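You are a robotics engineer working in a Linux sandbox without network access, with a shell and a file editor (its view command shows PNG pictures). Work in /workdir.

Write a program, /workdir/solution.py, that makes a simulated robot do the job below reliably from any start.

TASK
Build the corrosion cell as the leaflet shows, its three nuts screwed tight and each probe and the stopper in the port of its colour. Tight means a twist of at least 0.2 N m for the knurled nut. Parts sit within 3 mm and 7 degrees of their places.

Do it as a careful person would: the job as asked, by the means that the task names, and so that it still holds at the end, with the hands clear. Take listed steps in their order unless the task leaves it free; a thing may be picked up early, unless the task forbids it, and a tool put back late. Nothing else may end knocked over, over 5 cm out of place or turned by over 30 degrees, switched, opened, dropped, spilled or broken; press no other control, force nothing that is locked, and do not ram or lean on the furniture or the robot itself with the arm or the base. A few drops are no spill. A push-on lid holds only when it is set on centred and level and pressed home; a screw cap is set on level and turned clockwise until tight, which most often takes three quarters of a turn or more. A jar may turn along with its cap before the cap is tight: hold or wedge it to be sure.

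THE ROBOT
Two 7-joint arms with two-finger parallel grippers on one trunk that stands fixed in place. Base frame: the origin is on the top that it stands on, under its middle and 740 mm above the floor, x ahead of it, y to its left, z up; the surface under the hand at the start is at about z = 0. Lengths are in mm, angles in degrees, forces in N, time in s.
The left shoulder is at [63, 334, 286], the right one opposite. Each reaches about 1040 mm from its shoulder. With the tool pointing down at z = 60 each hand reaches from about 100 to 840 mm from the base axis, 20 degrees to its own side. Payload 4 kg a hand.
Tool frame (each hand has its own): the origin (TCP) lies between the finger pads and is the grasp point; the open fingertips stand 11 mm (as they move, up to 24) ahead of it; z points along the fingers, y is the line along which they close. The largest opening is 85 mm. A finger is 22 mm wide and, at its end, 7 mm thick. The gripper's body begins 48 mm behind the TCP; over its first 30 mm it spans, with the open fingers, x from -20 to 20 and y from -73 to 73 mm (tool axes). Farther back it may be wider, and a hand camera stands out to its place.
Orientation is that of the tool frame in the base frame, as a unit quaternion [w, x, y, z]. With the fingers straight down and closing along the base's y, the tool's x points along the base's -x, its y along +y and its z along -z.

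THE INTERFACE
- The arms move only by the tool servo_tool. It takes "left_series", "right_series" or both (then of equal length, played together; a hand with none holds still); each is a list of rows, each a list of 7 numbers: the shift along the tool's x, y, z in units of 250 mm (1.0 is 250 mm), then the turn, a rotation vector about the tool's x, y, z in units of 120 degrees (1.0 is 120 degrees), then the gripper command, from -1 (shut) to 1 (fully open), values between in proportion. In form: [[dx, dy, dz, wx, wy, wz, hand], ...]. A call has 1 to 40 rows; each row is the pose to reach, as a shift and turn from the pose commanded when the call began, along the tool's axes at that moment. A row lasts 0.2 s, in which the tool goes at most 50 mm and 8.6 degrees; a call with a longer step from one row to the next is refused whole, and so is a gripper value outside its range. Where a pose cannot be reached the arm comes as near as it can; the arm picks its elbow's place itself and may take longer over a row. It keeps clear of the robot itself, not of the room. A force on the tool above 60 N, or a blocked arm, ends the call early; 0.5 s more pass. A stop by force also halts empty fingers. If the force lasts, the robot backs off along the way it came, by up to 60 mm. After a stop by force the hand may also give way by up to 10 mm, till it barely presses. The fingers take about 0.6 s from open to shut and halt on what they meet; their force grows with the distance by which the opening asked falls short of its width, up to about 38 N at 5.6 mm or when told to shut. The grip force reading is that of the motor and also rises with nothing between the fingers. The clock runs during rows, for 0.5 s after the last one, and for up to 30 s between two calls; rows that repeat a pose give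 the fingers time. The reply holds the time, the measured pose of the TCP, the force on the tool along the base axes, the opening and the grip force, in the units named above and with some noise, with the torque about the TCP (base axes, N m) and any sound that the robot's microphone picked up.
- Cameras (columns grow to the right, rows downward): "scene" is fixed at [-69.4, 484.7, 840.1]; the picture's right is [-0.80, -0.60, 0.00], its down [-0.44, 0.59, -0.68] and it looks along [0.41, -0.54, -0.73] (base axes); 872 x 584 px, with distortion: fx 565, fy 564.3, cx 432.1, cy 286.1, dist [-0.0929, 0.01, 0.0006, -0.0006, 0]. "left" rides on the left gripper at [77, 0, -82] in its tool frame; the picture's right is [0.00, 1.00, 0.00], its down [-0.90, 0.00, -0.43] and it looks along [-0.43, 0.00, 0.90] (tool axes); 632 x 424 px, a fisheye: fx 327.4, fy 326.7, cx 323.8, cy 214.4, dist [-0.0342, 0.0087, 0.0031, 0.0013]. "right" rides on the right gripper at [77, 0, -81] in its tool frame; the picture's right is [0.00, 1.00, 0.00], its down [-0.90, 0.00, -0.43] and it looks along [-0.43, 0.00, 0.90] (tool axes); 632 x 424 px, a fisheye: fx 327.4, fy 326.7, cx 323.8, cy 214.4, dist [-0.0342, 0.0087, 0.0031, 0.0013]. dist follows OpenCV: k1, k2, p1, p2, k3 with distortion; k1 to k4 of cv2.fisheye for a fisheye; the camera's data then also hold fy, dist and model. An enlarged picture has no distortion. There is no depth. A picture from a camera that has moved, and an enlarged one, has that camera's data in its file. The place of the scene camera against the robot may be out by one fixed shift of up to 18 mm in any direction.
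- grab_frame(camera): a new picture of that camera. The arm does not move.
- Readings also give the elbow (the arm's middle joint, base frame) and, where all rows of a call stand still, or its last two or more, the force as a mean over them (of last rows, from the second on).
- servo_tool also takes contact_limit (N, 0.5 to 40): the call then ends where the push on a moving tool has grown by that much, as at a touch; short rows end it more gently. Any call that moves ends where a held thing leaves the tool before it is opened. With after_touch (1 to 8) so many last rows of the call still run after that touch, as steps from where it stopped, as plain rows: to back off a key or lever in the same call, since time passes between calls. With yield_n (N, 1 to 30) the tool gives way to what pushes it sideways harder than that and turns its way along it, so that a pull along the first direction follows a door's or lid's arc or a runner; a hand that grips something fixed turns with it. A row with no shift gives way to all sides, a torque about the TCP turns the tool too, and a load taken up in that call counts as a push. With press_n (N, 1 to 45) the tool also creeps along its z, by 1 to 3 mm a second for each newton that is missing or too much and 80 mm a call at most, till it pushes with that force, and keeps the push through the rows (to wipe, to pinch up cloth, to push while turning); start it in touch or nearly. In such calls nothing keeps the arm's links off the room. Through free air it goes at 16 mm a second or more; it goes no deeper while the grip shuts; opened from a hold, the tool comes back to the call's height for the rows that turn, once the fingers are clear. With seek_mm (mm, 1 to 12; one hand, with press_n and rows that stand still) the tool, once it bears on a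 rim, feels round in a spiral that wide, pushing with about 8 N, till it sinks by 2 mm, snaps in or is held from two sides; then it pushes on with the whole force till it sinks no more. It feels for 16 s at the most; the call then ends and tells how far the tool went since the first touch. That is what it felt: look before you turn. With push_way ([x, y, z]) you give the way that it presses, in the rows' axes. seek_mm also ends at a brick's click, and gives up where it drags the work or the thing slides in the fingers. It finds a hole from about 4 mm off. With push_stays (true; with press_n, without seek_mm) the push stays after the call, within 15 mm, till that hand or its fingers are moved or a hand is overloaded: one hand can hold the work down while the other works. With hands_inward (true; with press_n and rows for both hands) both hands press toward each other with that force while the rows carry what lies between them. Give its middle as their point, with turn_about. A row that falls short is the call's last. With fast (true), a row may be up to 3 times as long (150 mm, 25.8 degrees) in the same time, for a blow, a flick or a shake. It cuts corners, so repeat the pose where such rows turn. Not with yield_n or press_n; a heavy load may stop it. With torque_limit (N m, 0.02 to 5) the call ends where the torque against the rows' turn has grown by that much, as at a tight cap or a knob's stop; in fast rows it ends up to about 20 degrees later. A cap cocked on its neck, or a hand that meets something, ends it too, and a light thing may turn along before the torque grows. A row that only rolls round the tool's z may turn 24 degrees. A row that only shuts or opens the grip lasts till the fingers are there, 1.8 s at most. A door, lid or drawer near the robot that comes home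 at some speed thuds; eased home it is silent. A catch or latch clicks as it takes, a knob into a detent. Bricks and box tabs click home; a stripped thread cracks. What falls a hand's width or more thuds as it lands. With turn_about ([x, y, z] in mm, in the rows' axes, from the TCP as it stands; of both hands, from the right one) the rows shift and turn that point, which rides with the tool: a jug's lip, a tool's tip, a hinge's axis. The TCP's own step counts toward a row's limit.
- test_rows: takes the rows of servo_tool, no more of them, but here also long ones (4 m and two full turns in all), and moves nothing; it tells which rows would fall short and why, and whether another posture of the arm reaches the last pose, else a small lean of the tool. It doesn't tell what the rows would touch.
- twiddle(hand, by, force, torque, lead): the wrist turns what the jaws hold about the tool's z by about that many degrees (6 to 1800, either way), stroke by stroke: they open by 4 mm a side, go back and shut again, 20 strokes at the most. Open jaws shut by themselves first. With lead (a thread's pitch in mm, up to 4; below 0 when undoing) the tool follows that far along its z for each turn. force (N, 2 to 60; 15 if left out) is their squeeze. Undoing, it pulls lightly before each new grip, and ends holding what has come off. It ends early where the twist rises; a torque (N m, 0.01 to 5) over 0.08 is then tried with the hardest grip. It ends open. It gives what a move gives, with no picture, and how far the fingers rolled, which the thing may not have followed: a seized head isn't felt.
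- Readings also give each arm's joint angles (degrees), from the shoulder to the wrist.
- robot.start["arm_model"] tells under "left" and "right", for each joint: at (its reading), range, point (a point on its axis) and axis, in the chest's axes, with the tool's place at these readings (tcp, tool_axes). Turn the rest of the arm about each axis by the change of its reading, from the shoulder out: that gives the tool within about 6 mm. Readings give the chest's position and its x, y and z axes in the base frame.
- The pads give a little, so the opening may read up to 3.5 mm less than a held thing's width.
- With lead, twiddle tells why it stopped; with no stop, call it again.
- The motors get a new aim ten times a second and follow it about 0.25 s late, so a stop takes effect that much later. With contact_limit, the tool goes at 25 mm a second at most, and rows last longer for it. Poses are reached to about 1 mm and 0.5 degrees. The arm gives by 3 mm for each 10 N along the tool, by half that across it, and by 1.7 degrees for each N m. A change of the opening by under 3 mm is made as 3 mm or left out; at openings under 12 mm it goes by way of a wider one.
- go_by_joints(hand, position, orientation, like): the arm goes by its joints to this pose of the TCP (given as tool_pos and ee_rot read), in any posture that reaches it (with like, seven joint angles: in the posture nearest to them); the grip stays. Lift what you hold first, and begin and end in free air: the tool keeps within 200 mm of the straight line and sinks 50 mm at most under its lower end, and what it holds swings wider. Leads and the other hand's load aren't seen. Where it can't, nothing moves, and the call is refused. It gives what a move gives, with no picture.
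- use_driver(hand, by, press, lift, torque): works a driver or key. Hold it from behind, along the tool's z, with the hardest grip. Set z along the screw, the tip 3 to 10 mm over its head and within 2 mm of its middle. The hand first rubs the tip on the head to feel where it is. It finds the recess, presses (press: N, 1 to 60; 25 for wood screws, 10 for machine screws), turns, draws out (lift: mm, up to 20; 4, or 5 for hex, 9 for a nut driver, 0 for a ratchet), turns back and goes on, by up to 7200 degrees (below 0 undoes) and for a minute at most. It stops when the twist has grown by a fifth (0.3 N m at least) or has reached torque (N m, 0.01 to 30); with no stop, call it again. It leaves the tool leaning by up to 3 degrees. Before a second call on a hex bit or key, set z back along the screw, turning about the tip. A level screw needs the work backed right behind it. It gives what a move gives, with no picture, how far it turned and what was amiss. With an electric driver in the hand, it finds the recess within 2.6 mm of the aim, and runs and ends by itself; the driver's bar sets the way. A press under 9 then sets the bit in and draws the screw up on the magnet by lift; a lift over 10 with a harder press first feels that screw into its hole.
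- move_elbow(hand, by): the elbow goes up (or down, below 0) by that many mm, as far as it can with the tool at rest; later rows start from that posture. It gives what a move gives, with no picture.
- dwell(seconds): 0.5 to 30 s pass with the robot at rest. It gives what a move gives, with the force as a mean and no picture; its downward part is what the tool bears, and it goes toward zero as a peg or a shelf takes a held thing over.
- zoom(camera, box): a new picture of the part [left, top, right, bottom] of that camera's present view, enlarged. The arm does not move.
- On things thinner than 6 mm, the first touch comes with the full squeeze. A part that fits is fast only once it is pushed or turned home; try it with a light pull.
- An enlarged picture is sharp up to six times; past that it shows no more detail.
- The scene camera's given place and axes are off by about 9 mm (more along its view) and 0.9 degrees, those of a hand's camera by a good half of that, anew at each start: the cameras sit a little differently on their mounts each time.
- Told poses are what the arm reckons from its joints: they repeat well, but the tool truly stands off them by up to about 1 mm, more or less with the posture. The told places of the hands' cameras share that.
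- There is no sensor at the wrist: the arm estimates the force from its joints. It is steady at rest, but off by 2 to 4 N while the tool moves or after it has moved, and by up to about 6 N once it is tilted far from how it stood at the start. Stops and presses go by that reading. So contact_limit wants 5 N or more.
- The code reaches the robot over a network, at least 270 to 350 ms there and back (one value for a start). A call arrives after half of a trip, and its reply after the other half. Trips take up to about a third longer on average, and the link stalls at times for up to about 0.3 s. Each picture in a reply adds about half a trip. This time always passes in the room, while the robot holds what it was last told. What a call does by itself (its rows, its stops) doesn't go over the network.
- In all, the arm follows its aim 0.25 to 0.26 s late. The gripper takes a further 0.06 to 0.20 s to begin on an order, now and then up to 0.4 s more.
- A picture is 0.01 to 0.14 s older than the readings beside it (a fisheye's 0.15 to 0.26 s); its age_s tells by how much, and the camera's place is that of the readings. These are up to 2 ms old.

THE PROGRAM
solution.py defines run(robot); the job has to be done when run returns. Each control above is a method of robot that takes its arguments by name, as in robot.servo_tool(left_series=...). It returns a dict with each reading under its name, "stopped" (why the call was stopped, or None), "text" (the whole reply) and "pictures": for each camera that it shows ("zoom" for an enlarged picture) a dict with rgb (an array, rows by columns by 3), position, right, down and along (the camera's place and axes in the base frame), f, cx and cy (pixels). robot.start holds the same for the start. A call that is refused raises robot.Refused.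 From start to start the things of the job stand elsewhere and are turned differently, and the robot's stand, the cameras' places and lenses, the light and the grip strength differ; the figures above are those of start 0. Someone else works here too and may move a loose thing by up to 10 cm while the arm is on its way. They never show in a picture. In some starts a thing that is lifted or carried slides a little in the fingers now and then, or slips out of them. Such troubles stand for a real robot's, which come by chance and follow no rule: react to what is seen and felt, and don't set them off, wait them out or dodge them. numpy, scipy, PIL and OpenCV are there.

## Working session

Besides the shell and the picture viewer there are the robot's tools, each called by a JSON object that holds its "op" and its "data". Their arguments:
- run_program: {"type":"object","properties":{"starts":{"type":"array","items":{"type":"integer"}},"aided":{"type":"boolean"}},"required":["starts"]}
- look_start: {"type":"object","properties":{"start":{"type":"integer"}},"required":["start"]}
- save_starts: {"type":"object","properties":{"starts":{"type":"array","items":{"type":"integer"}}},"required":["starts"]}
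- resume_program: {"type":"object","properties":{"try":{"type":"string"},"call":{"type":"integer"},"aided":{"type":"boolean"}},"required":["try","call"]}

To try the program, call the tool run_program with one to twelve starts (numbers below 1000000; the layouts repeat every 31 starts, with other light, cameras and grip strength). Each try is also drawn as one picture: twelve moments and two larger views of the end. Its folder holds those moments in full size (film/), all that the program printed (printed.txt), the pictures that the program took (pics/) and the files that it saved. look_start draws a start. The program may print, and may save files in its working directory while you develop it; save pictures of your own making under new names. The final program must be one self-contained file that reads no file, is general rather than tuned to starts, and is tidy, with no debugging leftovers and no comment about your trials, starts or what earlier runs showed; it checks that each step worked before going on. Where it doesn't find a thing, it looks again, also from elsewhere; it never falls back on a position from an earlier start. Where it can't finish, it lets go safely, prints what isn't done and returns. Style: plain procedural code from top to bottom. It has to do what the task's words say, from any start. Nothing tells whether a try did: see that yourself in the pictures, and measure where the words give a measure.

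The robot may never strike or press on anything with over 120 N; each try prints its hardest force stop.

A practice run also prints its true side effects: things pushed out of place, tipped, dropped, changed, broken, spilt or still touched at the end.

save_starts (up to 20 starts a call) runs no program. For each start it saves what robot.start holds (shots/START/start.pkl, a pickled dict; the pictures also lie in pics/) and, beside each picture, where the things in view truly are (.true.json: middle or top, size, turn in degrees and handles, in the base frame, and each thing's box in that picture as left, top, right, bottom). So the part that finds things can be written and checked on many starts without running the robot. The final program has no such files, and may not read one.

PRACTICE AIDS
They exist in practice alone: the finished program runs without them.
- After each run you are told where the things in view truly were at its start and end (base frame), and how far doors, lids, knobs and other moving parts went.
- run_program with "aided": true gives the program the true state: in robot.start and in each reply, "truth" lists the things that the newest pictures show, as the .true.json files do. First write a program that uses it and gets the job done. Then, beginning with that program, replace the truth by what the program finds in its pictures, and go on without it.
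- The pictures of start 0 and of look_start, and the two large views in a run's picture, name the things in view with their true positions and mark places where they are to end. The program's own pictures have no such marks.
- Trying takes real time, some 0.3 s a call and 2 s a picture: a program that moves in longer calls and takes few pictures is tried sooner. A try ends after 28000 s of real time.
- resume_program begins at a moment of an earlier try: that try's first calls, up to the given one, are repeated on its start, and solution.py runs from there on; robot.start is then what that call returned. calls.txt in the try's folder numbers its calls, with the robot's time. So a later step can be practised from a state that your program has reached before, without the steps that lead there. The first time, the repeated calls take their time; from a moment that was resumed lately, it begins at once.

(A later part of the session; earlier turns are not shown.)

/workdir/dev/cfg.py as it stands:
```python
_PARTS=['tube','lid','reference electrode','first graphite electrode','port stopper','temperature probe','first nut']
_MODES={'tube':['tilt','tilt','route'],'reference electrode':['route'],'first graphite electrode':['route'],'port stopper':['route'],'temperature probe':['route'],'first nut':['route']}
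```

```bash
cd /workdir; cat src/p2_plan.py
```

```text
# ---------------------------------------------------------------- choosing grips that reach and touch nothing

def beads(points, radius=0.0):
    points = np.asarray(points, float)
    return np.column_stack([points, np.full(len(points), radius)])


def body(thing):
    """A thing's upper surface, as beads: rows of x, y, z and radius."""
    if thing.kind == "base":
        side = np.linspace(-PLATE_HALF, PLATE_HALF, 15)
        studs = [STUD_RADIUS * spoke(a) + z * UP for a in STUD_BEARINGS for z in np.arange(STUD_TOP - 3, 14, -6)]
        parts = [beads(grid(side, side, [PLATE_TOP])), beads(circle(58.5, 22, 60), 3), beads(studs, 3)]
    elif thing.kind == "holder":
        x, y = HOLDER_HALF
        parts = [beads(grid(np.linspace(-x, x, 21), np.linspace(-y, y, 15), [HOLDER_TOP])),
                 beads(grid(np.linspace(-x, x, 15), [-y, y], [20, 40, 60, 80])),
                 beads(grid([-x, x], np.linspace(-y, y, 11), [20, 40, 60, 80])),
                 beads(grid(np.linspace(-x, x, 21), [-y - 4, y + 4], [4]))]
    elif thing.kind == "leaflet":
        panel = grid(np.linspace(-LEAFLET_HALF, LEAFLET_HALF, 29), np.linspace(0, LEAFLET_DEPTH, 23), [0])
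        parts = [beads(panel + np.outer(panel[:, 1], UP) * LEAFLET_TOP / LEAFLET_DEPTH, 2 + 4 * panel[:, 1] / LEAFLET_DEPTH)]
    elif thing.kind == "lid":
        rim = lid_rim(LID_THICKNESS, 60)
        parts = [beads(rim), beads(rim * [0.6, 0.6, 1]), beads(circle(BOSS_RADIUS, SHAPES["lid"].height, 12))]
    else:
        shape = SHAPES[thing.kind]
        top = shape.height + (8 if thing.kind == "probe" else 0)
        parts = [beads(circle(shape.radius, z, int(shape.radius) + 4)) for z in np.arange(top, 0, -20)]
    rows = np.vstack(parts)
    return np.column_stack([on(thing, rows[:, :3]), rows[:, 3]])


def robot_body():
    """The trunk between the arms, and the arms' own columns."""
    pole = np.linspace([0, 0, 105], [-180, 0, 800], 50)
    plate = grid(np.linspace(-118, 76, 21), np.linspace(-32, 32, 7), [88, 112])
    parts = [beads(pole, 21), beads(plate, 3), beads(grid([0], [0], np.arange(0, 70, 10)), 54)]
    for x, y, z in SHOULDER.values():
        parts += [beads(grid([x], [y], np.arange(0, z, 15)), 51), beads([[x, y, z]], 76)]
    return np.vstack(parts)


def obstacles(without=()):
    return np.vstack([robot_body()] + [body(thing) for name, thing in state.things.items() if name not in without])


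def hand_boxes(width):
    """The hand in its own frame, as the low and high corners of boxes."""
    half, tip = width / 2, fingertip(width)
    span = 64 + width / 8
    return np.array([
        [[-11, half, tip - 12], [11, half + 8, tip]],
        [[-11, -half - 8, tip - 12], [11, -half, tip]],
        [[-11, half, tip - 45], [11, half + 13, tip - 12]],
        [[-11, -half - 13, tip - 45], [11, -half, tip - 12]],
        [[-19, 0.7 * half, -60], [19, half + 33, tip - 41]],
        [[-19, -half - 33, -60], [19, -0.7 * half, tip - 41]],
        [[-20, -span, -100], [20, span, -55]],
        [[-38, -42, -330], [38, 42, -82]],
        [[-54, -20, -118], [-30, 20, -82]],
        [[30, -16, -125], [104, 16, -78]],
        [[30, -50, -165], [82, 50, -138]],
    ], float)


def room(boxes, p, R, rows):
    """The least distance from boxes that ride on the tool to these beads, up to 40 mm."""
    local = (rows[:, :3] - p) @ R
    low, high = boxes[:, 0].min(0), boxes[:, 1].max(0)
    near = (np.abs(local - (low + high) / 2) < (high - low) / 2 + rows[:, 3:] + 40).all(1)
    outside = np.maximum(np.maximum(boxes[:, :1] - local[near], local[near] - boxes[:, 1:]), 0)
    return (np.linalg.norm(outside, axis=2) - rows[near, 3]).min(initial=40.0)


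def lowest_points(boxes, p, R):
    return p[2] + np.minimum(boxes[:, 0] * R[2], boxes[:, 1] * R[2]).sum(1)


def clears_table(p, R):
    """Whether all of the hand but the fingers stays well above the table."""
    return lowest_points(hand_boxes(40)[4:], p, R).min() > 18


def clearance(p, R, width, way, rows):
    """The least distance from the hand to these beads as it comes down, and then along way to the pose."""
    boxes = hand_boxes(width)
    rows = rows[rows[:, 2] + rows[:, 3] > lowest_points(boxes, p, R).min() - 1]
    offsets = [back * way for back in (0, 35, 80, HOVER)] + [HOVER * way + up * UP for up in (70, 150)]
    return min(room(boxes, p + offset, R, rows) for offset in offsets)


def forearm_room(hand, p, R):
    """The least distance from the forearm to the leaflet, the one thing that stands as high, less the elbow's sway."""
    wrist = wrist_of(hand, p, R)
    if SHOULDER[hand][2] + wrist[2] > LEAFLET_TOP + 60:
        return math.inf
    elbow = turn(spoke(bearing(wrist) + 90), posture(hand, p, R)[1]) @ (UPPER_ARM * UP)
    forearm = SHOULDER[hand] + np.linspace(elbow, wrist, 12)
    return np.linalg.norm(forearm[:, None] - body(state.things["leaflet"])[:, :3], axis=2).min() - FOREARM_RADIUS - 20


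def strain(hand, p, R):
    """How awkward a pose is for the arm; infinite where it is out of reach."""
    distance = np.linalg.norm(wrist_of(hand, p, R))
    if not 262 < distance < 700:
        return math.inf
    joints, twist = posture(hand, p, R), twist_of(hand, p, R)
    swing_angle, _, _, _, roll, bend, spin = np.abs(joints)
    if joints[5] < -15:  # The wrist gets there by rolling round, not by bending back.
        roll, spin = 180 - roll, 180 - spin
    if swing_angle > 150 or bend > 110 or roll > 135 or abs(twist) > 165:
        return math.inf
    twist_when_upright = twist + wrap(bearing(wrist_of(hand, p, R)) - bearing(p - SHOULDER[hand]))
    near_limits = 2 * max(0, spin - 140, abs(twist) - 150, abs(twist_when_upright) - 150) + max(0, bend - 95)
    return (spin / 60) ** 2 + (roll / 40) ** 2 + near_limits + max(0, 310 - distance, distance - 630) / 5


def pose_cost(hand, p, R, width, way, rows):
    cost = strain(hand, p, R)
    if math.isinf(cost):
        return cost
    least = min(clearance(p, R, width, way, rows), *(forearm_room(hand, p + back * way, R) for back in (0, HOVER)))
    return math.inf if least < 3 else cost + 60 / least


def new_grip(kind, lean=0.0, tip=0.0, side=1, aside=0.0):
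    """A way to hold a thing.

    tip: the change of lean on the way; side: of the tube's axis; aside: off the pads' middle; play: of the open fingers.
    """
    return SimpleNamespace(lean=lean, tip=tip, side=side, aside=aside, width=SHAPES[kind].width, play=20.0, makeshift=False)


def makeshift_grips(thing, lean):
    """Ways to get a lying thing out of a tight place: the pads skew to its axis, or on its rod. along: where on its axis."""
    shape, rod = SHAPES[thing.kind], rod_of(thing.name)
    ways = [(skew, shape.height / 2, np.abs(spoke(skew)) @ [shape.width, shape.height, 0]) for skew in SKEWS.get(thing.kind, ())]
    ways += [(skew, -along, 2 * ROD_RADIUS + 0.4 * abs(skew)) for along in np.arange(rod - 8, 12, -20) for skew in (0, 20, -20)]
    ways += [(90, (shape.height - rod) / 2, shape.height + rod)] if 0 < rod < 30 else []
    return [SimpleNamespace(lean=lean, tip=0.0, side=1, width=float(width), play=11.0, makeshift=True, skew=skew, along=along)
            for skew, along, width in ways]


def grip_pose(thing, heading, grip):
    """Where the tool stands when it holds a thing, the pads clear of what it rests on now and after the tip."""
    shape, R, axis = SHAPES[thing.kind], tool_axes(heading, grip.lean), thing.axes[:, 2]
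    gap = 3.0 if thing.kind == "disc" and grip.lean else shape.gap
    pad, on_rod = np.array([11 * R[:, 0], 8 * R[:, 2]]), grip.makeshift and grip.along < 0
    if grip.makeshift:
        pinch = on(thing, grip.along * UP) - (shape.radius - 12) * R[:, 2]
    else:
        pinch = thing.at + R @ [grip.aside, grip.side * shape.wall, 0] + (gap + np.abs(pad @ axis).sum()) * axis
    for up in (UP, R @ tool_axes(heading, grip.lean + grip.tip)[2]):
        floor = on(thing, -rod_of(thing.name) * UP) @ up - 2 if on_rod else underside(thing, up) + 2.5
        pinch = pinch + max(0.0, floor + np.abs(pad @ up).sum() - pinch @ up) * up
    return pinch - (fingertip(grip.width) - 8) * R[:, 2], R


def way_in(kind, R):
    """Probes are approached and left straight from above, everything else along the fingers."""
    return UP if kind == "probe" else -R[:, 2]


def snags(thing, way, rows):
    """Whether a thing that is drawn off along a slanting way runs into these beads."""
    shape = SHAPES[thing.kind]
    local = (rows[:, :3] - middle_of(thing) - np.outer([30, 60, 90, HOVER], way)[:, None]) @ thing.axes
    inside = (np.hypot(local[..., 0], local[..., 1]) - shape.radius < rows[:, 3] + 3) & (np.abs(local[..., 2]) - shape.height / 2 < rows[:, 3] + 3)
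    return way[2] < 0.999 and inside.any()


def pose_costs(hand, thing, poses, width, rows):
    """What speaks against each of these poses of a hand at a thing. A propped thing is best taken across its slope."""
    p, R = poses[0]
    rows = rows[np.hypot(*(rows[:, :2] - p[:2]).T) < 260 + 2 * SHAPES[thing.kind].wall + 450 * math.hypot(*R[:2, 2])]
    costs = np.array([pose_cost(hand, p, R, min(width, 85), way_in(thing.kind, R), rows) for p, R in poses])
    costs += [40 * (cost < math.inf and snags(thing, way_in(thing.kind, R), rows)) for cost, (_, R) in zip(costs, poses)]
    return costs + [100 * (lie_of(thing) != 90) * abs(thing.axes[:, 2] @ R[:, 1]) for _, R in poses]


def facings(thing):
    """The headings at which the pads can close across a thing, each set with the thing's tilt toward them."""
    if lie_of(thing) != 90:
        return [(HEADINGS, lie_of(thing))]
    azimuth, tilt = np.array([bearing(thing.axes[:, 2])]), tilt_of(thing)
    return [(azimuth, tilt), (azimuth + 180, -tilt)]


def grips(thing, goal, leans):
    """The ways to take a thing and have it lie as at goal, the plainest first: cost, grip, first and last headings."""
    kind, shape, options = thing.kind, SHAPES[thing.kind], []
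    for (firsts, before), (lasts, after), lean in itertools.product(facings(thing), facings(goal), leans):
        tip = wrap(after - before)
        cost = max(abs(lean), abs(lean + tip)) + max(0, tip) / 3 * (kind == "probe")
        if abs(tip) < 120 and abs(wrap(lean - before)) <= shape.slant:
            options += [(cost, new_grip(kind, lean, tip, side), firsts, lasts) for side in ((1, -1) if shape.wall else (1,))]
        if kind in ("disc", "cap", "nut") and not tip and lean in LEANS[:7]:
            options += [(cost + 50, new_grip(kind, lean, aside=aside), firsts, lasts) for aside in (6, -6)]
        if lie_of(thing) == lie_of(goal) == 90 and abs(tip) < 20 and lean in LEANS:
            options += [(abs(lean) + (20 if grip.skew == 90 else 60), grip, firsts + grip.skew, lasts + grip.skew)
                        for grip in makeshift_grips(thing, lean)]
    return sorted(options, key=lambda option: option[0])


def plan_carry(thing, goal, leans, shunned=()):
    """The cheapest way for one hand to take a thing and set it down at goal, or None."""
    rows, keyed = obstacles([thing.name]), goal.seat and thing.kind == "lid"
    best = None
    for askew, grip, firsts, lasts in grips(thing, goal, leans):
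        if cost_of(best) < askew + 12:
            break
        lasts = lasts + (wrap(yaw_of(goal) - yaw_of(thing)) if keyed else 0.0)
        p, R = grip_pose(thing, firsts[0], grip)
        hold, last = (thing.at - p) @ R, tool_axes(lasts[0], grip.lean + grip.tip)
        if not (clears_table(p, R) and clears_table(goal.at - last @ hold, last)):
            continue
        taking = [grip_pose(thing, heading, grip) for heading in firsts]
        for hand in HANDS:
            take = pose_costs(hand, thing, taking, grip.width + grip.play, rows)
            for earlier in shunned:
                if (earlier.hand, earlier.lean) == (hand, grip.lean):
                    take[np.abs(wrap(firsts - earlier.take)) < 25] += 15
            if np.isinf(take).all():
                continue
            leaving = [(goal.at - R @ hold, R) for R in [tool_axes(heading, grip.lean + grip.tip) for heading in lasts]]
            leave = pose_costs(hand, goal, leaving, grip.width + 12, rows)
            i = np.argmin(take + leave if keyed else take)
            j = i if keyed else np.argmin(leave)
            levelled = righting(last @ taking[i][1].T @ thing.axes[:, 2]) @ last
            if askew + take[i] + leave[j] < cost_of(best) and clears_table(goal.at - levelled @ hold, levelled):
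                best = SimpleNamespace(**vars(grip), hand=hand, take=firsts[i], leave=lasts[j], goal=goal, cost=askew + take[i] + leave[j])
    return best


def cost_of(plan):
    return plan.cost if plan else math.inf


def as_goal(thing, seat=False):
    """A goal is the thing as it is to end. Its entry is how far it goes into something on the way there."""
    entry = ENTRY[thing.kind] if seat and thing.kind in ENTRY else 0.0 if lie_of(thing) else rod_of(thing.name)
    return SimpleNamespace(**{**vars(thing), "entry": entry, "seat": seat})


def off_table(at):
    """How far a place lies outside that part of the table on which the kit and the robot stand."""
    return (state.table @ [at[0], at[1], 1]).max()


def resting_goals(name, lie=0):
    """Ways to put a thing down on the bare table so that it can be taken again: first roomy places that both hands reach."""
    rows, shape = obstacles([name]), SHAPES[state.things[name].kind]
    rows = rows[rows[:, 2] - rows[:, 3] < 200]
    radius = math.hypot(shape.radius, shape.height / 2 + rod_of(name)) if lie == 90 else shape.radius
    places = []
    for at in grid(np.arange(130, 521, 20), np.arange(-480, 481, 20), [0]):
        free = (np.hypot(*(rows[:, :2] - at[:2]).T) - rows[:, 3]).min() - radius
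        near, far = sorted(apart(at, SHOULDER[hand]) for hand in HANDS)
        if free > 15 and off_table(at) < -radius and near > 200:
            places.append((min(free, 90) - 0.1 * abs(near - 400) - 100 * (far > 660), at))
    chosen = []
    for _, at in sorted(places, key=lambda place: -place[0]):
        if all(apart(at, other) > 50 for other in chosen):
            chosen.append(at)
    return [as_goal(laid(name, at, lie, yaw)) for at in chosen[:8] for yaw in (range(0, 360, 45) if lie == 90 else [0])]


def plan_righting(thing, seat, shunned):
    """Plans the next step for a thing that has fallen over: to upright, or to lie where it can be set upright."""
    uprights = [seat] if thing.kind == "probe" else resting_goals(thing.name)[:3]

    def to_upright(start, shunned=()):
        return min([plan_carry(start, goal, TIPPING_LEANS, shunned) for goal in uprights], key=cost_of, default=None)

    best = to_upright(thing, shunned)
    least, tippable = cost_of(best), lie_of(thing) == 90 or tilt_of(thing) > 172
    for k, goal in enumerate(resting_goals(thing.name, 90) if tippable else ()):
        if least < 100 + 2 * k:
            break
        first = plan_carry(thing, goal, TIPPING_LEANS, shunned)
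        onward = min(cost_of(first and to_upright(goal)), 110 if lie_of(thing) == 180 else math.inf)  # Lying, it can still be turned.
        cost = max(cost_of(first), onward) + 25
        if cost < least:
            best, least = first, cost
    if not best and lie_of(thing) == 180:
        best = min([plan_carry(thing, goal, LEANS, shunned) for goal in resting_goals(thing.name, 180)[:2]], key=cost_of, default=None)
    return best


def plan_move(name, seat, shunned):
    """Plans the way to the seat; where no upright grip does it, the way to a resting place on the table."""
    thing = state.things[name]
    if name in ("disc", "tube") and lie_of(thing) == 90:  # Their two ends are alike.
        plans = [(plan_righting(end, seat, shunned), end) for end in (thing, upended(thing))]
        best, state.things[name] = min(plans, key=lambda pair: cost_of(pair[0]) + 100 * bool(pair[0] and lie_of(pair[0].goal)))
        return best
    if tilt_of(thing) > 4:
        return plan_righting(thing, seat, shunned)
    if thing.kind == "probe":
        return plan_carry(thing, seat, LEANS[:7], shunned)
    best = plan_carry(thing, seat, (0,), shunned)
    least = cost_of(best)
    for goal in resting_goals(name) if least > 35 else ():
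        goal.axes = thing.axes
        onward = plan_carry(goal, seat, (0,))
        first = plan_carry(thing, goal, LEANS, shunned) if cost_of(onward) + 15 < least else None
        if first and max(first.cost - abs(first.lean), onward.cost) + 15 < least:
            best, least = first, max(first.cost - abs(first.lean), onward.cost) + 15
        if least < 45 and not best.goal.seat:
            break
    return best


def plan_stance(name):
    """The hand, the middle heading and the sweep to either side with which a nut on its stud can be turned."""
    grip = new_grip("nut")
    poses, rows = [grip_pose(state.things[name], heading, grip) for heading in HEADINGS], obstacles([name])
    costs = {hand: pose_costs(hand, state.things[name], poses, grip.width + 16, rows) for hand in HANDS}
    options = []
    for hand in HANDS:
        for tens in (9, 7, 5, 3):
            worst = ndimage.maximum_filter1d(costs[hand], 2 * tens + 1, mode="wrap")
            options.append((worst.min() + 4 * (9 - tens), hand, HEADINGS[np.argmin(worst)], 10.0 * tens))
    cost, hand, heading, sweep = min(options)
    if math.isinf(cost):
        raise Unfinished(f"no hand can turn the {name}")
    return SimpleNamespace(**vars(grip), hand=hand, heading=heading, sweep=sweep)


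def rim_pose(nut, push):
    """Where the tool stands when the ends of its shut pads bear on a nut's rim, ready to push it round."""
    outward = spoke(push.way + 90)
    R = turn(np.cross(UP, outward), 12) @ tool_axes(push.heading)
    rim = nut.at + SHAPES["nut"].height * UP + (SHAPES["nut"].radius - 2) * outward - 7 * spoke(push.way)
    return rim - fingertip(0) * R[:, 2], R


def plan_push(name):
    """The hand, its heading and the way to push a nut's rim.

    A push toward the cell's middle is least apt to tip it. An outstretched arm pushes well only away from its shoulder.
    """
    nut, rows, options = state.things[name], obstacles([name]), []
    for hand, astray, facing in itertools.product(HANDS, range(-75, 76, 15), (0, 180)):
        way = bearing(state.things["base"].at - nut.at) + astray
        push = SimpleNamespace(hand=hand, way=way, heading=way + facing)
        p, R = rim_pose(nut, push)
        stretch, inward = max(0.0, apart(p, SHOULDER[hand]) - 400), 1 - spoke(way) @ spoke(bearing(p - SHOULDER[hand]))
        push.cost = pose_cost(hand, p + 20 * UP, R, 0, UP, rows) + (astray / 25) ** 2 + stretch * inward / 40
        options.append(push)
    best = min(options, key=cost_of)
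    if math.isinf(best.cost):
        raise Unfinished(f"no hand can tighten the {name}")
    return best


def overflown(poses, rows):
    """At how many of these poses the tool stands over one of these beads."""
    return sum((np.hypot(*(rows[:, :2] - p[:2]).T) - rows[:, 3]).min() < 35 for p, _ in poses)


def route(hand, first, last, bow=0.0):
    """Poses from one pose to another at its height. The wrist goes straight, but for a bow and the arm's own column."""
    wrists = [wrist_of(hand, *pose) for pose in (first, last)]
    (a0, a1), (r0, r1) = [bearing(wrist) for wrist in wrists], [math.hypot(*wrist[:2]) for wrist in wrists]
    t0, t1 = [twist_of(hand, *pose) for pose in (first, last)]
    lean0, lean1 = [turn(UP, -heading_of(R)) @ R for _, R in (first, last)]
    span, poses = (a1 - a0) / 180, [first]
    for s in np.linspace(0.125, 1, 8):
        chord = max(np.sinc(span), 0.0) / (np.sinc(span * (1 - s)) * (1 - s) / r0 + np.sinc(span * s) * s / r1)
        radius = r1 if s == 1 else max(chord + bow * math.sin(math.pi * s), min(r0, r1, 230))
        azimuth = a0 + s * (a1 - a0)
        R = turn(UP, azimuth + t0 + s * (t1 - t0)) @ turn(rotvec(lean1 @ lean0.T), s) @ lean0
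        p = level_with(SHOULDER[hand] + radius * spoke(azimuth) + WRIST_TO_TCP * R[:, 2], first[0][2])
        poses += steps(poses[-1], within_reach(hand, p, R), 36)
    return poses[1:]
```

```bash
cd /workdir; for s in 290 295 297; do echo == $s; tail -25 runs/049_start$s/log.txt | cut -c1-330; cat runs/049_start$s/printed.txt | tail -5; done
```

```text
== 290
## 1352 1101 carry lid 5.27 263.34 0 -47.93 -47.93
   577 go_by l [268.5, 222.7, 263.6] F [0.4, -1.8, -3.8] Tz -0.02 w 27.7 21.6 j [30, -7, 2, 121, 0, 66, 0]  
   578 servo l [475.3, 405.6, 263.2] F [-0.4, -0.5, -4.4] Tz 0.16 w 27.7 22.0 j [3, 27, 22, 82, -9, 85, 10]  
   579 servo l [476.0, 406.9, 148.2] F [0.1, -2.3, -3.6] Tz -0.08 w 27.7 21.5 j [1, 34, 20, 93, -12, 67, 12]  
## 1362 1111 over lid
   truth 124 [([481.0, 408.0, 122.0], -79.0, 1, [106.0, 138.0])]
   view 124
## 1364 1113 fit lid [472.52, 405.59, 107.0] [-0.35, -0.16, -0.08] -78.97 0.82 0.86
   582 servo l [452.5, 400.8, 51.5] F [0.8, -1.0, -3.9] Tz 0.01 w 27.7 21.4 j [0, 41, 17, 104, -15, 49, 14] {'contact_limit': 12} 
## 1369 1118 enter lid (0, 0)
   truth 125 [([458.0, 402.0, 25.0], -79.0, 0, [10.0, 41.0])]
   view 125
## 1371 1120 fit lid [450.02, 399.94, 10.53] [0.06, 0.12, -0.01] -78.54 0.19 0.85
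   585 servo l [452.7, 400.6, 41.5] F [-1.5, 1.2, -0.9] Tz 0.07 w 27.7 22.0 j [0, 42, 16, 104, -15, 48, 14] {'contact_limit': 8} ["stopped in row 7 (left hand): the force on the tool changed by as much as was asked; the commanded pose now lies on the row's line, as far along as the tool got"]
## 1373 1123 touch lid [0.02, -0.26, 0.33]
   586 servo l [452.7, 400.6, 41.5] F [-1.6, 0.9, 1.6] Tz 0.05 w 41.2 0.1 j [0, 42, 16, 104, -15, 48, 14]  
   587 servo l [473.5, 406.2, 148.7] F [-1.6, -1.5, -0.9] Tz -0.14 w 41.2 0.1 j [1, 33, 19, 94, -11, 66, 11]  
## 1378 1126 after lid
   truth 126 [([458.0, 402.0, 15.0], -79.0, 0, [0.0, 30.0])]
   view 126
## 1379 1128 fit lid [449.79, 399.5, 0.35] [-0.23, -0.25, 0.35] -78.85 0.00 0.97
## 1379 1128 failed lid no grip reaches the lid
   590 servo l [472.5, 405.7, 329.7] F [-1.2, -0.6, -1.5] Tz 0.03 w 41.2 0.1 j [4, 15, 20, 85, -5, 80, 6]  
   591 go_by l [328.0, 554.9, 419.7] F [0.5, -3.1, -1.4] Tz 0.02 w 41.2 0.1 j [-39, 5, 2, 81, 0, 94, 1]  
## 1385 1131 end
ok disc 137
cap cell: found [248.0, 303.0, 20.0] 180 0.91 true [([249.0, 303.0, 20.0], 180)]; found [412.0, -62.0, 26.0] 90 0.91 true [([412.0, -61.0, 26.0], 90)]; ok cap 641
tube cell: found [244.0, 212.0, 55.0] 2 0.38 true [([241.0, 213.0, 59.0], 5)]; ok tube 247
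lid cell: found [272.0, 223.0, 128.0] 17 0.72 true [([279.0, 227.0, 130.0], 17)]; FAILED lid no grip reaches the lid
== 295
## 2105 1685 survey right 40
   view 195
   878 go_by r [328.0, -555.1, 419.7] F [-1.7, -2.1, -1.8] Tz 0.05 w 84.8 0.0 j [-44, 5, -4, 80, 1, 94, 0]  
   879 go_by l [334.7, -63.4, 420.1] F [-1.7, 1.7, 1.1] Tz 0.12 w 84.8 0.0 j [44, 19, -4, 65, -12, 91, 66]  
## 2120 1697 survey left -55
   view 196
   882 go_by l [538.4, 288.5, 420.0] F [-3.5, 0.0, -0.1] Tz 0.14 w 84.8 0.1 j [-4, 19, 0, 65, -13, 91, 68]  
## 2125 1700 survey left -5
   view 197
   885 go_by l [427.5, 639.3, 419.9] F [-3.5, 1.7, 3.4] Tz -0.05 w 84.8 0.1 j [-48, 19, 1, 65, -14, 91, 68]  
## 2130 1703 survey left 40
   view 198
   888 go_by l [327.9, 554.9, 420.4] F [-0.8, 1.9, 1.0] Tz -0.17 w 84.8 0.0 j [-36, 5, 4, 81, 0, 94, 0]  
   889 go_by r [335.2, 63.4, 420.2] F [-1.8, 1.3, 0.1] Tz -0.05 w 84.8 0.2 j [62, 19, -2, 64, 14, 91, -68]  
## 2142 1710 survey right -55
   view 199
   892 go_by r [538.5, -288.8, 420.2] F [-1.0, 0.7, 0.3] Tz 0.07 w 84.8 0.0 j [13, 19, 0, 65, 12, 91, -67]  
## 2148 1714 survey right -5
   view 200
   895 go_by r [427.7, -638.9, 419.9] F [-0.4, 2.3, 0.1] Tz 0.03 w 84.8 0.2 j [-30, 19, 2, 65, 12, 91, -66]  
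## 2153 1717 survey right 40
   view 201
## 2154 1723 failed lid the base is nowhere to be seen
   898 go_by r [327.6, -554.9, 419.7] F [-1.0, 0.3, 2.6] Tz 0.07 w 84.8 0.0 j [-43, 5, -3, 81, 0, 94, 0]  
## 2163 1726 end
ok disc 87
found [226.0, -119.0, 6.0] 1 0.93 true [([226.0, -119.0, 6.0], 0)]; cap cell: found [274.0, 6.0, 30.0] 19 0.91 true [([274.0, 6.0, 28.0], 20)]; found [270.0, 25.0, 29.0] 19 0.95 true [([270.0, 24.0, 28.0], 19)]; ok cap 561
found [307.0, 225.0, 59.0] 90 0.37 true [([309.0, 229.0, 55.0], 90)]; found [230.0, 225.0, 55.0] 90 0.46 true [([231.0, 225.0, 55.0], 90)]; found [230.0, 221.0, 55.0] 90 0.46 true [([231.0, 221.0, 55.0], 90)]; found [230.0, 221.0, 55.0] 90 0.46 true [([231.0, 221.0, 55.0], 90)]; found [230.0, 221.0, 55.0] 90 0.46 true [([231.0, 221.0, 55.0], 90)]; tube cell: found [298.0, 10.0, 54.0] 0 0.61 true [([299.0, 10.0, 54.0], 180)]; ok tube 902
lid cell: found [288.0, 26.0, 128.0] 16 0.94 true [([297.0, 26.0, 129.0], 16)]; found [291.0, 28.0, 136.0] 0 0.93 true [([300.0, 29.0, 136.0], 0)]; FAILED lid the base is nowhere to be seen
== 297
## 1050 951 survey right 40
   view 107
   461 go_by r [328.2, -554.7, 419.7] F [-0.4, 0.1, -0.2] Tz -0.04 w 85.1 0.1 j [-40, 5, 0, 81, 0, 94, 0]  
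   462 go_by l [335.0, -63.2, 419.7] F [1.5, -0.9, -0.3] Tz 0.08 w 85.1 0.2 j [44, 19, -4, 64, -11, 91, 66]  
## 1090 1004 survey left -55
   view 108
   465 go_by l [537.8, 288.6, 420.4] F [0.3, -1.3, -0.3] Tz 0.0 w 85.1 0.0 j [-4, 19, 0, 65, -13, 92, 68]  
## 1095 1008 survey left -5
   view 109
   468 go_by l [427.4, 639.1, 419.8] F [-1.4, -4.0, -1.2] Tz 0.08 w 85.1 0.0 j [-48, 19, 0, 65, -14, 91, 68]  
## 1100 1011 survey left 40
   view 110
   471 go_by l [327.9, 555.0, 420.0] F [1.0, -2.2, -0.6] Tz 0.08 w 85.1 0.1 j [-37, 5, 3, 81, 0, 94, 1]  
   472 go_by r [335.3, 63.3, 420.2] F [-0.4, 0.4, 0.0] Tz 0.07 w 85.1 0.0 j [62, 19, -1, 65, 13, 91, -67]  
## 1112 1018 survey right -55
   view 111
   475 go_by r [538.0, -288.8, 419.4] F [-0.1, -0.2, 0.2] Tz 0.05 w 85.1 0.0 j [14, 19, 2, 65, 13, 91, -67]  
## 1116 1021 survey right -5
   view 112
   478 go_by r [427.3, -638.8, 420.0] F [0.3, -0.6, 0.4] Tz 0.1 w 85.1 0.1 j [-32, 19, -1, 65, 13, 91, -67]  
## 1121 1024 survey right 40
   view 113
## 1123 1068 failed lid the lid is nowhere to be seen
   481 go_by r [328.1, -555.0, 419.3] F [0.5, 0.5, -1.2] Tz -0.02 w 85.1 0.1 j [-42, 5, -2, 81, 0, 94, 0]  
## 1158 1084 end
ok disc 139
cap cell: found [353.0, -89.0, 26.0] 11 0.87 true [([353.0, -89.0, 26.0], 12)]; ok cap 284
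tube cell: found [339.0, -136.0, 54.0] 0 0.61 true [([338.0, -136.0, 54.0], 0)]; ok tube 166
lid cell: FAILED lid the lid is nowhere to be seen
```

```bash
cd /workdir; for s in 290 295 297; do echo == $s; grep -n "^##" runs/049_start$s/log.txt | awk '/ lid|base/' | tail -60 | cut -c1-260; done; cat dev/drop2.py; cat /tmp/cfg.py
```

```text
== 290
75:## 153 117 candidate base [233.92, 211.89, 0.0] -66.20 0.76 0.98
77:## 153 138 candidate lid [477.71, 388.66, 0.0] -75.83 0.85 0.97
168:## 276 279 fit base [235.48, 210.41, 0.01] [1.56, -1.49, 0.01] -66.18 0.00 0.97
174:## 282 285 fit base [235.35, 210.55, 0.03] [-0.13, 0.14, 0.02] -66.11 0.00 0.98
182:## 291 292 fit base [235.6, 210.41, -0.11] [0.24, -0.14, -0.14] -66.17 0.00 0.98
514:## 875 736 study base
520:## 885 741 fit base [235.75, 210.57, -0.23] [0.15, 0.16, -0.12] -66.15 0.00 0.98
554:## 917 763 fit base [235.62, 210.74, 0.08] [-0.13, 0.17, 0.32] -66.17 0.00 0.96
560:## 923 768 fit base [235.57, 210.47, 0.04] [-0.05, -0.27, -0.04] -66.13 0.00 0.96
568:## 932 774 fit base [235.57, 210.6, -0.35] [0.01, 0.13, -0.39] -66.17 0.00 0.98
666:## 1103 890 fit base [235.47, 210.45, -0.44] [-0.1, -0.14, -0.09] -66.08 0.00 0.93
675:## 1110 897 fit base [235.56, 210.63, -0.32] [0.09, 0.18, 0.12] -66.12 0.00 0.93
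681:## 1116 903 fit base [235.64, 210.76, -0.53] [0.09, 0.13, -0.22] -66.09 0.00 0.93
689:## 1125 909 fit base [235.46, 210.63, -0.57] [-0.18, -0.12, -0.04] -66.12 0.00 0.95
713:## 1152 928 fit base [235.67, 210.7, -0.32] [0.2, 0.06, 0.25] -66.11 0.00 0.90
723:## 1164 941 fit base [235.62, 210.89, -0.32] [-0.05, 0.19, -0.01] -66.12 0.00 0.92
729:## 1170 947 fit base [235.31, 210.71, -0.53] [-0.3, -0.18, -0.2] -66.08 0.00 0.95
737:## 1179 955 fit base [235.47, 210.67, -0.67] [0.16, -0.04, -0.14] -66.13 0.00 0.96
739:## 1179 955 plan lid {lean=0 tip=0.00 side=1 aside=0.00 width=27.30 play=20.00 makeshift=False hand=left take=-10.00 leave=-0.30 goal={name=lid kind=lid at=[235.47, 210.67, 93.33] axes=[[0.4, 0.91, 0.0], [-0.91, 0.4, 0.0], [0.0, 0.0, 1.0]] in_port=False en
741:## 1181 956 study base
748:## 1195 965 fit base [234.15, 211.8, -0.43] [-1.32, 1.13, 0.24] -66.19 0.00 0.95
753:## 1205 970 take lid 45
756:## 1206 972 fit lid [478.2, 389.5, 0.46] [0.49, 0.85, 0.46] -75.76 0.00 0.99
758:## 1211 974 take lid 0
761:## 1212 976 fit lid [478.05, 389.61, 0.43] [-0.15, 0.11, -0.03] -75.73 0.00 0.98
764:## 1217 980 gripped lid
766:## 1220 984 lifted lid
769:## 1221 986 fit lid [477.56, 389.6, 110.19] [0.14, -0.18, 0.06] -75.86 0.19 0.90
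770:## 1221 986 carry lid 4.18 208.88 0 51.70 51.70
777:## 1239 1003 dropped lid cell
778:## 1239 1003 after lid
779:## 1239 1003 find_again lid
791:## 1263 1036 candidate lid [280.45, 226.87, 190.09] best [274.18, 225.44, 205.09] 0.10 0.15 1036
792:## 1263 1038 candidate lid [273.0, 225.0, 121.0] best [271.34, 223.59, 136.0] 0.00 0.34 1053
793:## 1263 1040 candidate lid [267.0, 231.0, 88.0] best [270.82, 223.67, 127.82] 17.05 0.92 1057
794:## 1263 1042 candidate lid [252.0, 225.0, 14.0] best [247.25, 230.73, 29.0] 0.00 0.18 903
807:## 1317 1077 candidate lid [267.0, 231.0, 88.0] best [272.04, 222.92, 127.64] 16.98 0.72 1043
808:## 1317 1077 found lid [276.04, 224.72, 113.29] [-0.27, -0.12, 0.96] 0.72
809:## 1317 1077 plan lid {lean=0 tip=0.00 side=1 aside=0.00 width=27.30 play=20.00 makeshift=False hand=left take=20.00 leave=10.00 goal={name=lid kind=lid at=[450.0, 400.0, 0.0] axes=[[1.0, 0.0, 0.0], [0.0, 1.0, 0.0], [0.0, 0.0, 1.0]] in_port=False entry=0.0
815:## 1335 1087 take lid 45
818:## 1337 1089 fit lid [275.15, 225.58, 113.61] [-0.89, 0.87, 0.31] -65.88 16.98 0.94
820:## 1341 1091 take lid 0
823:## 1343 1093 fit lid [275.32, 225.78, 113.63] [0.18, 0.2, 0.02] -65.85 16.98 0.90
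826:## 1348 1096 gripped lid
828:## 1350 1099 lifted lid
831:## 1352 1101 fit lid [273.65, 224.91, 222.4] [-1.93, -0.47, -0.81] -68.28 11.92 0.88
832:## 1352 1101 carry lid 5.27 263.34 0 -47.93 -47.93
836:## 1362 1111 over lid
839:## 1364 1113 fit lid [472.52, 405.59, 107.0] [-0.35, -0.16, -0.08] -78.97 0.82 0.86
841:## 1369 1118 enter lid (0, 0)
844:## 1371 1120 fit lid [450.02, 399.94, 10.53] [0.06, 0.12, -0.01] -78.54 0.19 0.85
846:## 1373 1123 touch lid [0.02, -0.26, 0.33]
849:## 1378 1126 after lid
852:## 1379 1128 fit lid [449.79, 399.5, 0.35] [-0.23, -0.25, 0.35] -78.85 0.00 0.97
853:## 1379 1128 failed lid no grip reaches the lid
== 295
865:## 1496 1257 study base
871:## 1512 1266 fit base [299.4, 8.6, -0.11] [-0.28, -0.18, 0.12] -87.66 0.00 0.97
959:## 1671 1369 fit base [299.28, 8.53, -0.05] [-0.11, -0.07, 0.06] -87.67 0.00 0.94
968:## 1678 1375 fit base [299.33, 8.64, -0.18] [0.05, 0.1, -0.13] -87.66 0.00 0.94
974:## 1684 1381 fit base [299.33, 8.53, -0.18] [0.0, -0.11, -0.01] -87.62 0.00 0.94
980:## 1689 1385 fit base [299.26, 8.74, -0.15] [-0.08, 0.21, 0.03] -87.57 0.00 0.91
986:## 1700 1399 fit base [299.36, 8.46, -0.29] [0.1, -0.27, -0.14] -87.59 0.00 0.93
993:## 1706 1405 fit base [299.39, 8.55, -0.34] [0.04, 0.08, -0.05] -87.60 0.00 0.93
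1001:## 1715 1412 fit base [299.2, 8.35, -0.15] [-0.2, -0.2, 0.2] -87.72 0.00 0.95
1003:## 1715 1412 plan lid {lean=0 tip=0.00 side=1 aside=0.00 width=27.30 play=20.00 makeshift=False hand=left take=-50.00 leave=-11.84 goal={name=lid kind=lid at=[299.2, 8.35, 93.85] axes=[[0.04, 1.0, 0.0], [-1.0, 0.04, 0.0], [0.0, 0.0, 1.0]] in_port=False en
1005:## 1717 1413 study base
1011:## 1726 1418 fit base [299.6, 8.54, -0.16] [0.41, 0.19, -0.01] -87.64 0.00 0.94
1016:## 1738 1423 take lid 45
1019:## 1739 1424 fit lid [447.93, 279.95, 0.23] [1.23, 0.07, 0.23] -125.94 0.00 0.98
1021:## 1744 1426 take lid 0
1024:## 1745 1428 fit lid [448.09, 279.63, 0.26] [0.16, -0.32, 0.03] -125.91 0.00 0.97
1027:## 1750 1431 gripped lid
1029:## 1753 1434 lifted lid
1032:## 1754 1436 fit lid [447.96, 280.0, 110.55] [0.2, 0.23, -0.11] -125.85 0.34 0.91
1033:## 1754 1436 carry lid 4.17 208.69 0 83.91 83.91
1040:## 1775 1450 dropped lid cell
1041:## 1775 1450 after lid
1042:## 1775 1450 find_again lid
1054:## 1800 1476 candidate lid [303.46, 44.52, 181.95] best [308.1, 37.96, 196.95] 0.01 0.14 1048
1055:## 1800 1477 candidate lid [291.0, 24.0, 121.0] best [290.19, 24.74, 136.0] 0.00 0.40 1055
1056:## 1800 1479 candidate lid [285.0, 30.0, 88.0] best [289.77, 24.65, 128.37] 15.95 0.95 1056
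1057:## 1800 1480 candidate lid [246.0, 90.0, 14.0] best [249.68, 79.61, 29.0] 0.00 0.19 1025
1058:## 1800 1481 candidate lid [237.0, 108.0, 0.0] best [241.31, 98.49, 15.0] 0.00 0.14 794
1071:## 1853 1508 candidate lid [285.0, 30.0, 88.0] best [288.46, 25.58, 127.78] 16.04 0.94 1052
1072:## 1853 1509 found lid [290.74, 29.04, 113.36] [-0.15, -0.23, 0.96] 0.94
1073:## 1853 1509 plan lid {lean=0 tip=0.00 side=1 aside=0.00 width=27.30 play=20.00 makeshift=False hand=right take=60.00 leave=70.00 goal={name=lid kind=lid at=[250.0, 260.0, 0.0] axes=[[1.0, 0.0, 0.0], [0.0, 1.0, 0.0], [0.0, 0.0, 1.0]] in_port=False entry=0
1078:## 1867 1515 take lid 45
1081:## 1869 1517 fit lid [290.95, 29.18, 113.89] [0.21, 0.15, 0.53] -84.72 16.04 0.95
1083:## 1873 1519 take lid 0
1086:## 1875 1520 fit lid [290.99, 29.62, 113.98] [0.04, 0.44, 0.09] -84.70 16.04 0.94
1089:## 1880 1524 gripped lid
1091:## 1882 1526 lifted lid
1094:## 1884 1528 fit lid [291.43, 29.52, 224.15] [0.79, 0.18, -0.21] -84.46 17.56 0.85
1095:## 1884 1528 carry lid 5.27 263.74 0 0.00 0.00
1098:## 1889 1532 lifted lid
1101:## 1890 1534 fit lid [246.24, 242.51, 171.75] [-0.08, -0.08, -0.04] -75.91 0.52 0.87
1102:## 1890 1534 carry lid 4.23 211.70 0 0.00 0.00
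1105:## 1895 1537 over lid
1108:## 1896 1539 fit lid [297.94, 41.34, 160.93] [-0.01, 0.02, -0.04] -85.74 0.34 0.87
1110:## 1900 1542 enter lid (0, 0)
1113:## 1901 1544 fit lid [291.34, 28.92, 123.13] [0.0, -0.02, -0.0] -85.74 0.33 0.87
1115:## 1903 1546 touch lid [0.5, 0.39, 7.57]
1118:## 1907 1548 after lid
1121:## 1908 1550 fit lid [288.49, 24.79, 114.25] [-2.76, -4.64, 0.89] -85.69 0.00 0.42
1122:## 1908 1550 find_again lid
1134:## 1933 1575 candidate lid [291.24, 29.42, 113.36] best [289.72, 26.49, 128.36] 0.00 0.45 1052
1135:## 1933 1576 candidate lid [291.0, 27.0, 121.0] best [291.06, 28.41, 136.0] 0.00 0.97 1052
1136:## 1933 1578 candidate lid [288.0, 21.0, 88.0] best [291.05, 28.46, 136.1] 0.27 0.97 1051
1137:## 1933 1579 candidate lid [255.0, 42.0, 14.0] best [252.55, 45.3, 29.0] 0.00 0.19 950
1149:## 1980 1604 candidate lid [291.0, 27.0, 121.0] best [290.96, 28.41, 136.0] 0.00 0.93 1062
1150:## 1980 1604 found lid [290.96, 28.41, 121.0] [0.0, 0.0, 1.0] 0.93
1152:## 1984 1606 study base
1158:## 1995 1613 fit base [299.6, 8.54, -0.16] [0.0, 0.0, 0.0] -87.64 0.00 0.00
1159:## 1995 1613 find_again base
1231:## 2154 1723 failed lid the base is nowhere to be seen
== 297
80:## 157 166 candidate base [338.21, -136.29, 0.0] 137.05 0.76 0.96
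82:## 157 207 candidate lid [202.17, 105.03, 0.0] 79.14 0.95 0.89
178:## 282 351 fit base [337.54, -136.56, 0.28] [-0.67, -0.27, 0.28] 136.97 0.00 0.99
184:## 288 357 fit base [337.31, -136.72, -0.3] [-0.23, -0.17, -0.58] 137.02 0.00 0.90
192:## 296 364 fit base [337.46, -136.64, -0.25] [0.15, 0.08, 0.05] 136.98 0.00 0.98
346:## 518 549 study base
353:## 533 557 fit base [337.71, -136.79, -0.06] [0.25, -0.14, 0.19] 136.99 0.00 0.97
388:## 567 587 fit base [337.73, -136.52, -0.13] [0.02, 0.26, -0.06] 136.97 0.00 0.97
394:## 572 594 fit base [337.46, -136.75, -0.15] [-0.27, -0.22, -0.02] 137.01 0.00 0.92
402:## 581 602 fit base [337.66, -136.8, -0.35] [0.19, -0.05, -0.2] 136.96 0.00 0.98
489:## 725 715 fit base [338.41, -136.47, -0.45] [0.76, 0.33, -0.09] 137.03 0.00 0.95
498:## 732 722 fit base [338.22, -136.28, -0.4] [-0.19, 0.18, 0.05] 137.02 0.00 0.96
504:## 738 728 fit base [338.15, -136.41, -0.37] [-0.08, -0.12, 0.03] 137.07 0.00 0.91
512:## 746 735 fit base [338.24, -136.24, -0.39] [0.09, 0.17, -0.02] 137.05 0.00 0.96
514:## 746 735 plan lid {lean=0 tip=0.00 side=1 aside=0.00 width=27.30 play=20.00 makeshift=False hand=right take=20.00 leave=77.91 goal={name=lid kind=lid at=[338.24, -136.24, 93.61] axes=[[-0.73, -0.68, 0.0], [0.68, -0.73, 0.0], [0.0, 0.0, 1.0]] in_port=Fals
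516:## 749 736 study base
522:## 757 741 fit base [338.37, -136.05, -0.64] [0.13, 0.19, -0.25] 136.98 0.00 0.95
527:## 769 746 take lid 45
530:## 770 747 fit lid [202.18, 106.31, 0.24] [0.01, 1.28, 0.24] 79.03 0.00 1.00
532:## 775 749 take lid 0
535:## 776 750 fit lid [202.31, 106.62, -0.04] [0.13, 0.31, -0.28] 79.07 0.00 0.96
538:## 781 754 gripped lid
540:## 784 756 lifted lid
543:## 785 758 fit lid [202.53, 106.73, 109.2] [0.05, 0.11, 0.14] 79.08 0.19 0.91
544:## 785 758 carry lid 4.17 208.56 0 95.24 95.24
551:## 805 770 dropped lid cell
552:## 805 770 after lid
553:## 805 770 find_again lid
565:## 829 795 candidate lid [298.98, -107.62, 195.6] best [309.1, -110.18, 210.6] 0.24 0.11 1036
566:## 829 797 candidate lid [150.0, 27.0, 0.0] best [160.42, 21.26, 35.83] 1.45 0.40 784
578:## 873 823 candidate lid [150.0, 27.0, 0.0] best [158.94, 22.64, 35.34] 0.54 0.33 1055
591:## 912 844 candidate lid [298.98, -107.62, 195.6] best [309.1, -110.18, 210.6] 0.24 0.11 1036
611:## 948 891 candidate lid [156.0, 21.0, 0.0] best [159.19, 21.92, 35.27] 0.61 0.22 1058
623:## 1004 923 candidate lid [156.0, 21.0, 0.0] best [159.42, 21.63, 35.8] 1.44 0.25 1058
665:## 1123 1068 failed lid the lid is nowhere to be seen

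_carry=carry; _DROPPED=set(); _RNG=[None]; _T=[0]
def _truth_of(name,near):
    th=new_thing(name,near); key={'probe':name.replace('first ','').replace('second ','')}.get(th.kind,th.kind)
    c=[t for t in TRUTH[0] or [] if t['name'].endswith(key) and (th.kind=='probe' or t['name']!='gas tube')]
    return [(t['centre'],t['tilt']) for t in sorted(c,key=lambda t:apart(t['centre'],near))[:1]]
def carry(name,plan):
    if name in _DROPPED or not plan.goal.seat or name not in _MODES: return _carry(name,plan)
    _DROPPED.add(name); rng=_RNG[0]; mode=rng.choice(_MODES[name]); hand=plan.hand; thing=state.things[name]
    if mode=='route':
        (p0,R0),(p,R)=state.aim[hand],pose_for(plan); p=p+max(plan.goal.entry+50,110-plan.goal.at[2])*UP
        way=plan_route(name,plan,(p,R),R0,R,0.0); move(hand,*way.first,step=25); poses=route(hand,state.aim[hand],way.end,way.bow)
        k=max(1,int(len(poses)*rng.uniform(0.0,1.0)))
        if k>8: play(hand,poses[:k-4]); poses=poses[k-4:]; k=4
        poses=poses[:k+3]+poses[:k+3][-1:]*2; rows=rows_to(hand,poses)
        for r in rows[k-1:]: r[6]=1.0
        ask('servo_tool',**{hand+'_series':rows}); state.grip[hand]=1.0; track(hand,*poses[-1],sure=False)
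    elif mode=='cell':
        if not _carry(name,plan): return False
        p,R=state.aim[hand]; p=p+rng.uniform(8,{'disc':30,'cap':30,'tube':45,'lid':50}.get(thing.kind,35))*spoke(rng.uniform(0,360))+rng.uniform(0,25)*UP
        move(hand,p,R,contact_limit=10)
    else:
        goals=[g for g in resting_goals(name)[:5] if 330<apart(g.at,SHOULDER[hand])<600] or resting_goals(name); goal=goals[rng.integers(len(goals))]
        goal.at=goal.at+(rod_of(name)-40*(name in PROBES))*UP; goal.entry=0
        _carry(name,SimpleNamespace(**{**vars(plan),'goal':goal,'leave':bearing(goal.at-SHOULDER[hand])})); p,R=state.aim[hand]
        lean={'tube':-70,'probe':-25}.get(thing.kind,-75 if mode=='tilt' else -85); move(hand,p+25*UP,R); move(hand,p+(25 if name in('tube',*PROBES) else -25)*UP,tool_axes(heading_of(R),lean))
    if opening(hand)>2: set_opening(hand,85)
    ask('dwell',seconds=2); note('dropped',name,mode); print(name,mode,end=': ')
    return False
_find_again=find_again
def find_again(name,hand):
    _find_again(name,hand); t=state.things[name]
    if t.kind in SHAPES: print('found',middle_of(t).round().tolist(),round(tilt_of(t)),'%.2f'%t.support,'true',_truth_of(name,t.at),end='; ')
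_plan_move=plan_move
def plan_move(*a):
    if state.now['clock']>_T[0]+800: raise Unfinished('clock')
    return _plan_move(*a)
def run(robot):
    _set_truth(robot.start); begin(robot)
    try:
        survey(); _RNG[0]=np.random.default_rng(int(state.things['base'].at[0]*10))
        for name in _PARTS:
            _T[0]=state.now['clock']
            if _T[0]>2300: break
            if name in NUTS: state.studs[name]=STUD_BEARINGS[NUTS.index(name)]
            try: fit_part(name); print('ok',name,round(state.now['clock']-_T[0]))
            except Unfinished as e:
                print('FAILED',name,e); note('failed',name,str(e)); clear_hands()
                if name in ('disc','tube','lid'): break
    except Exception:
        traceback.print_exc(file=_LOG); _LOG.flush(); print('CRASH')
    note('end')
_PARTS=['disc','cap','tube','lid','first nut','second nut']
_MODES={n:['cell'] for n in _PARTS[1:]}
```

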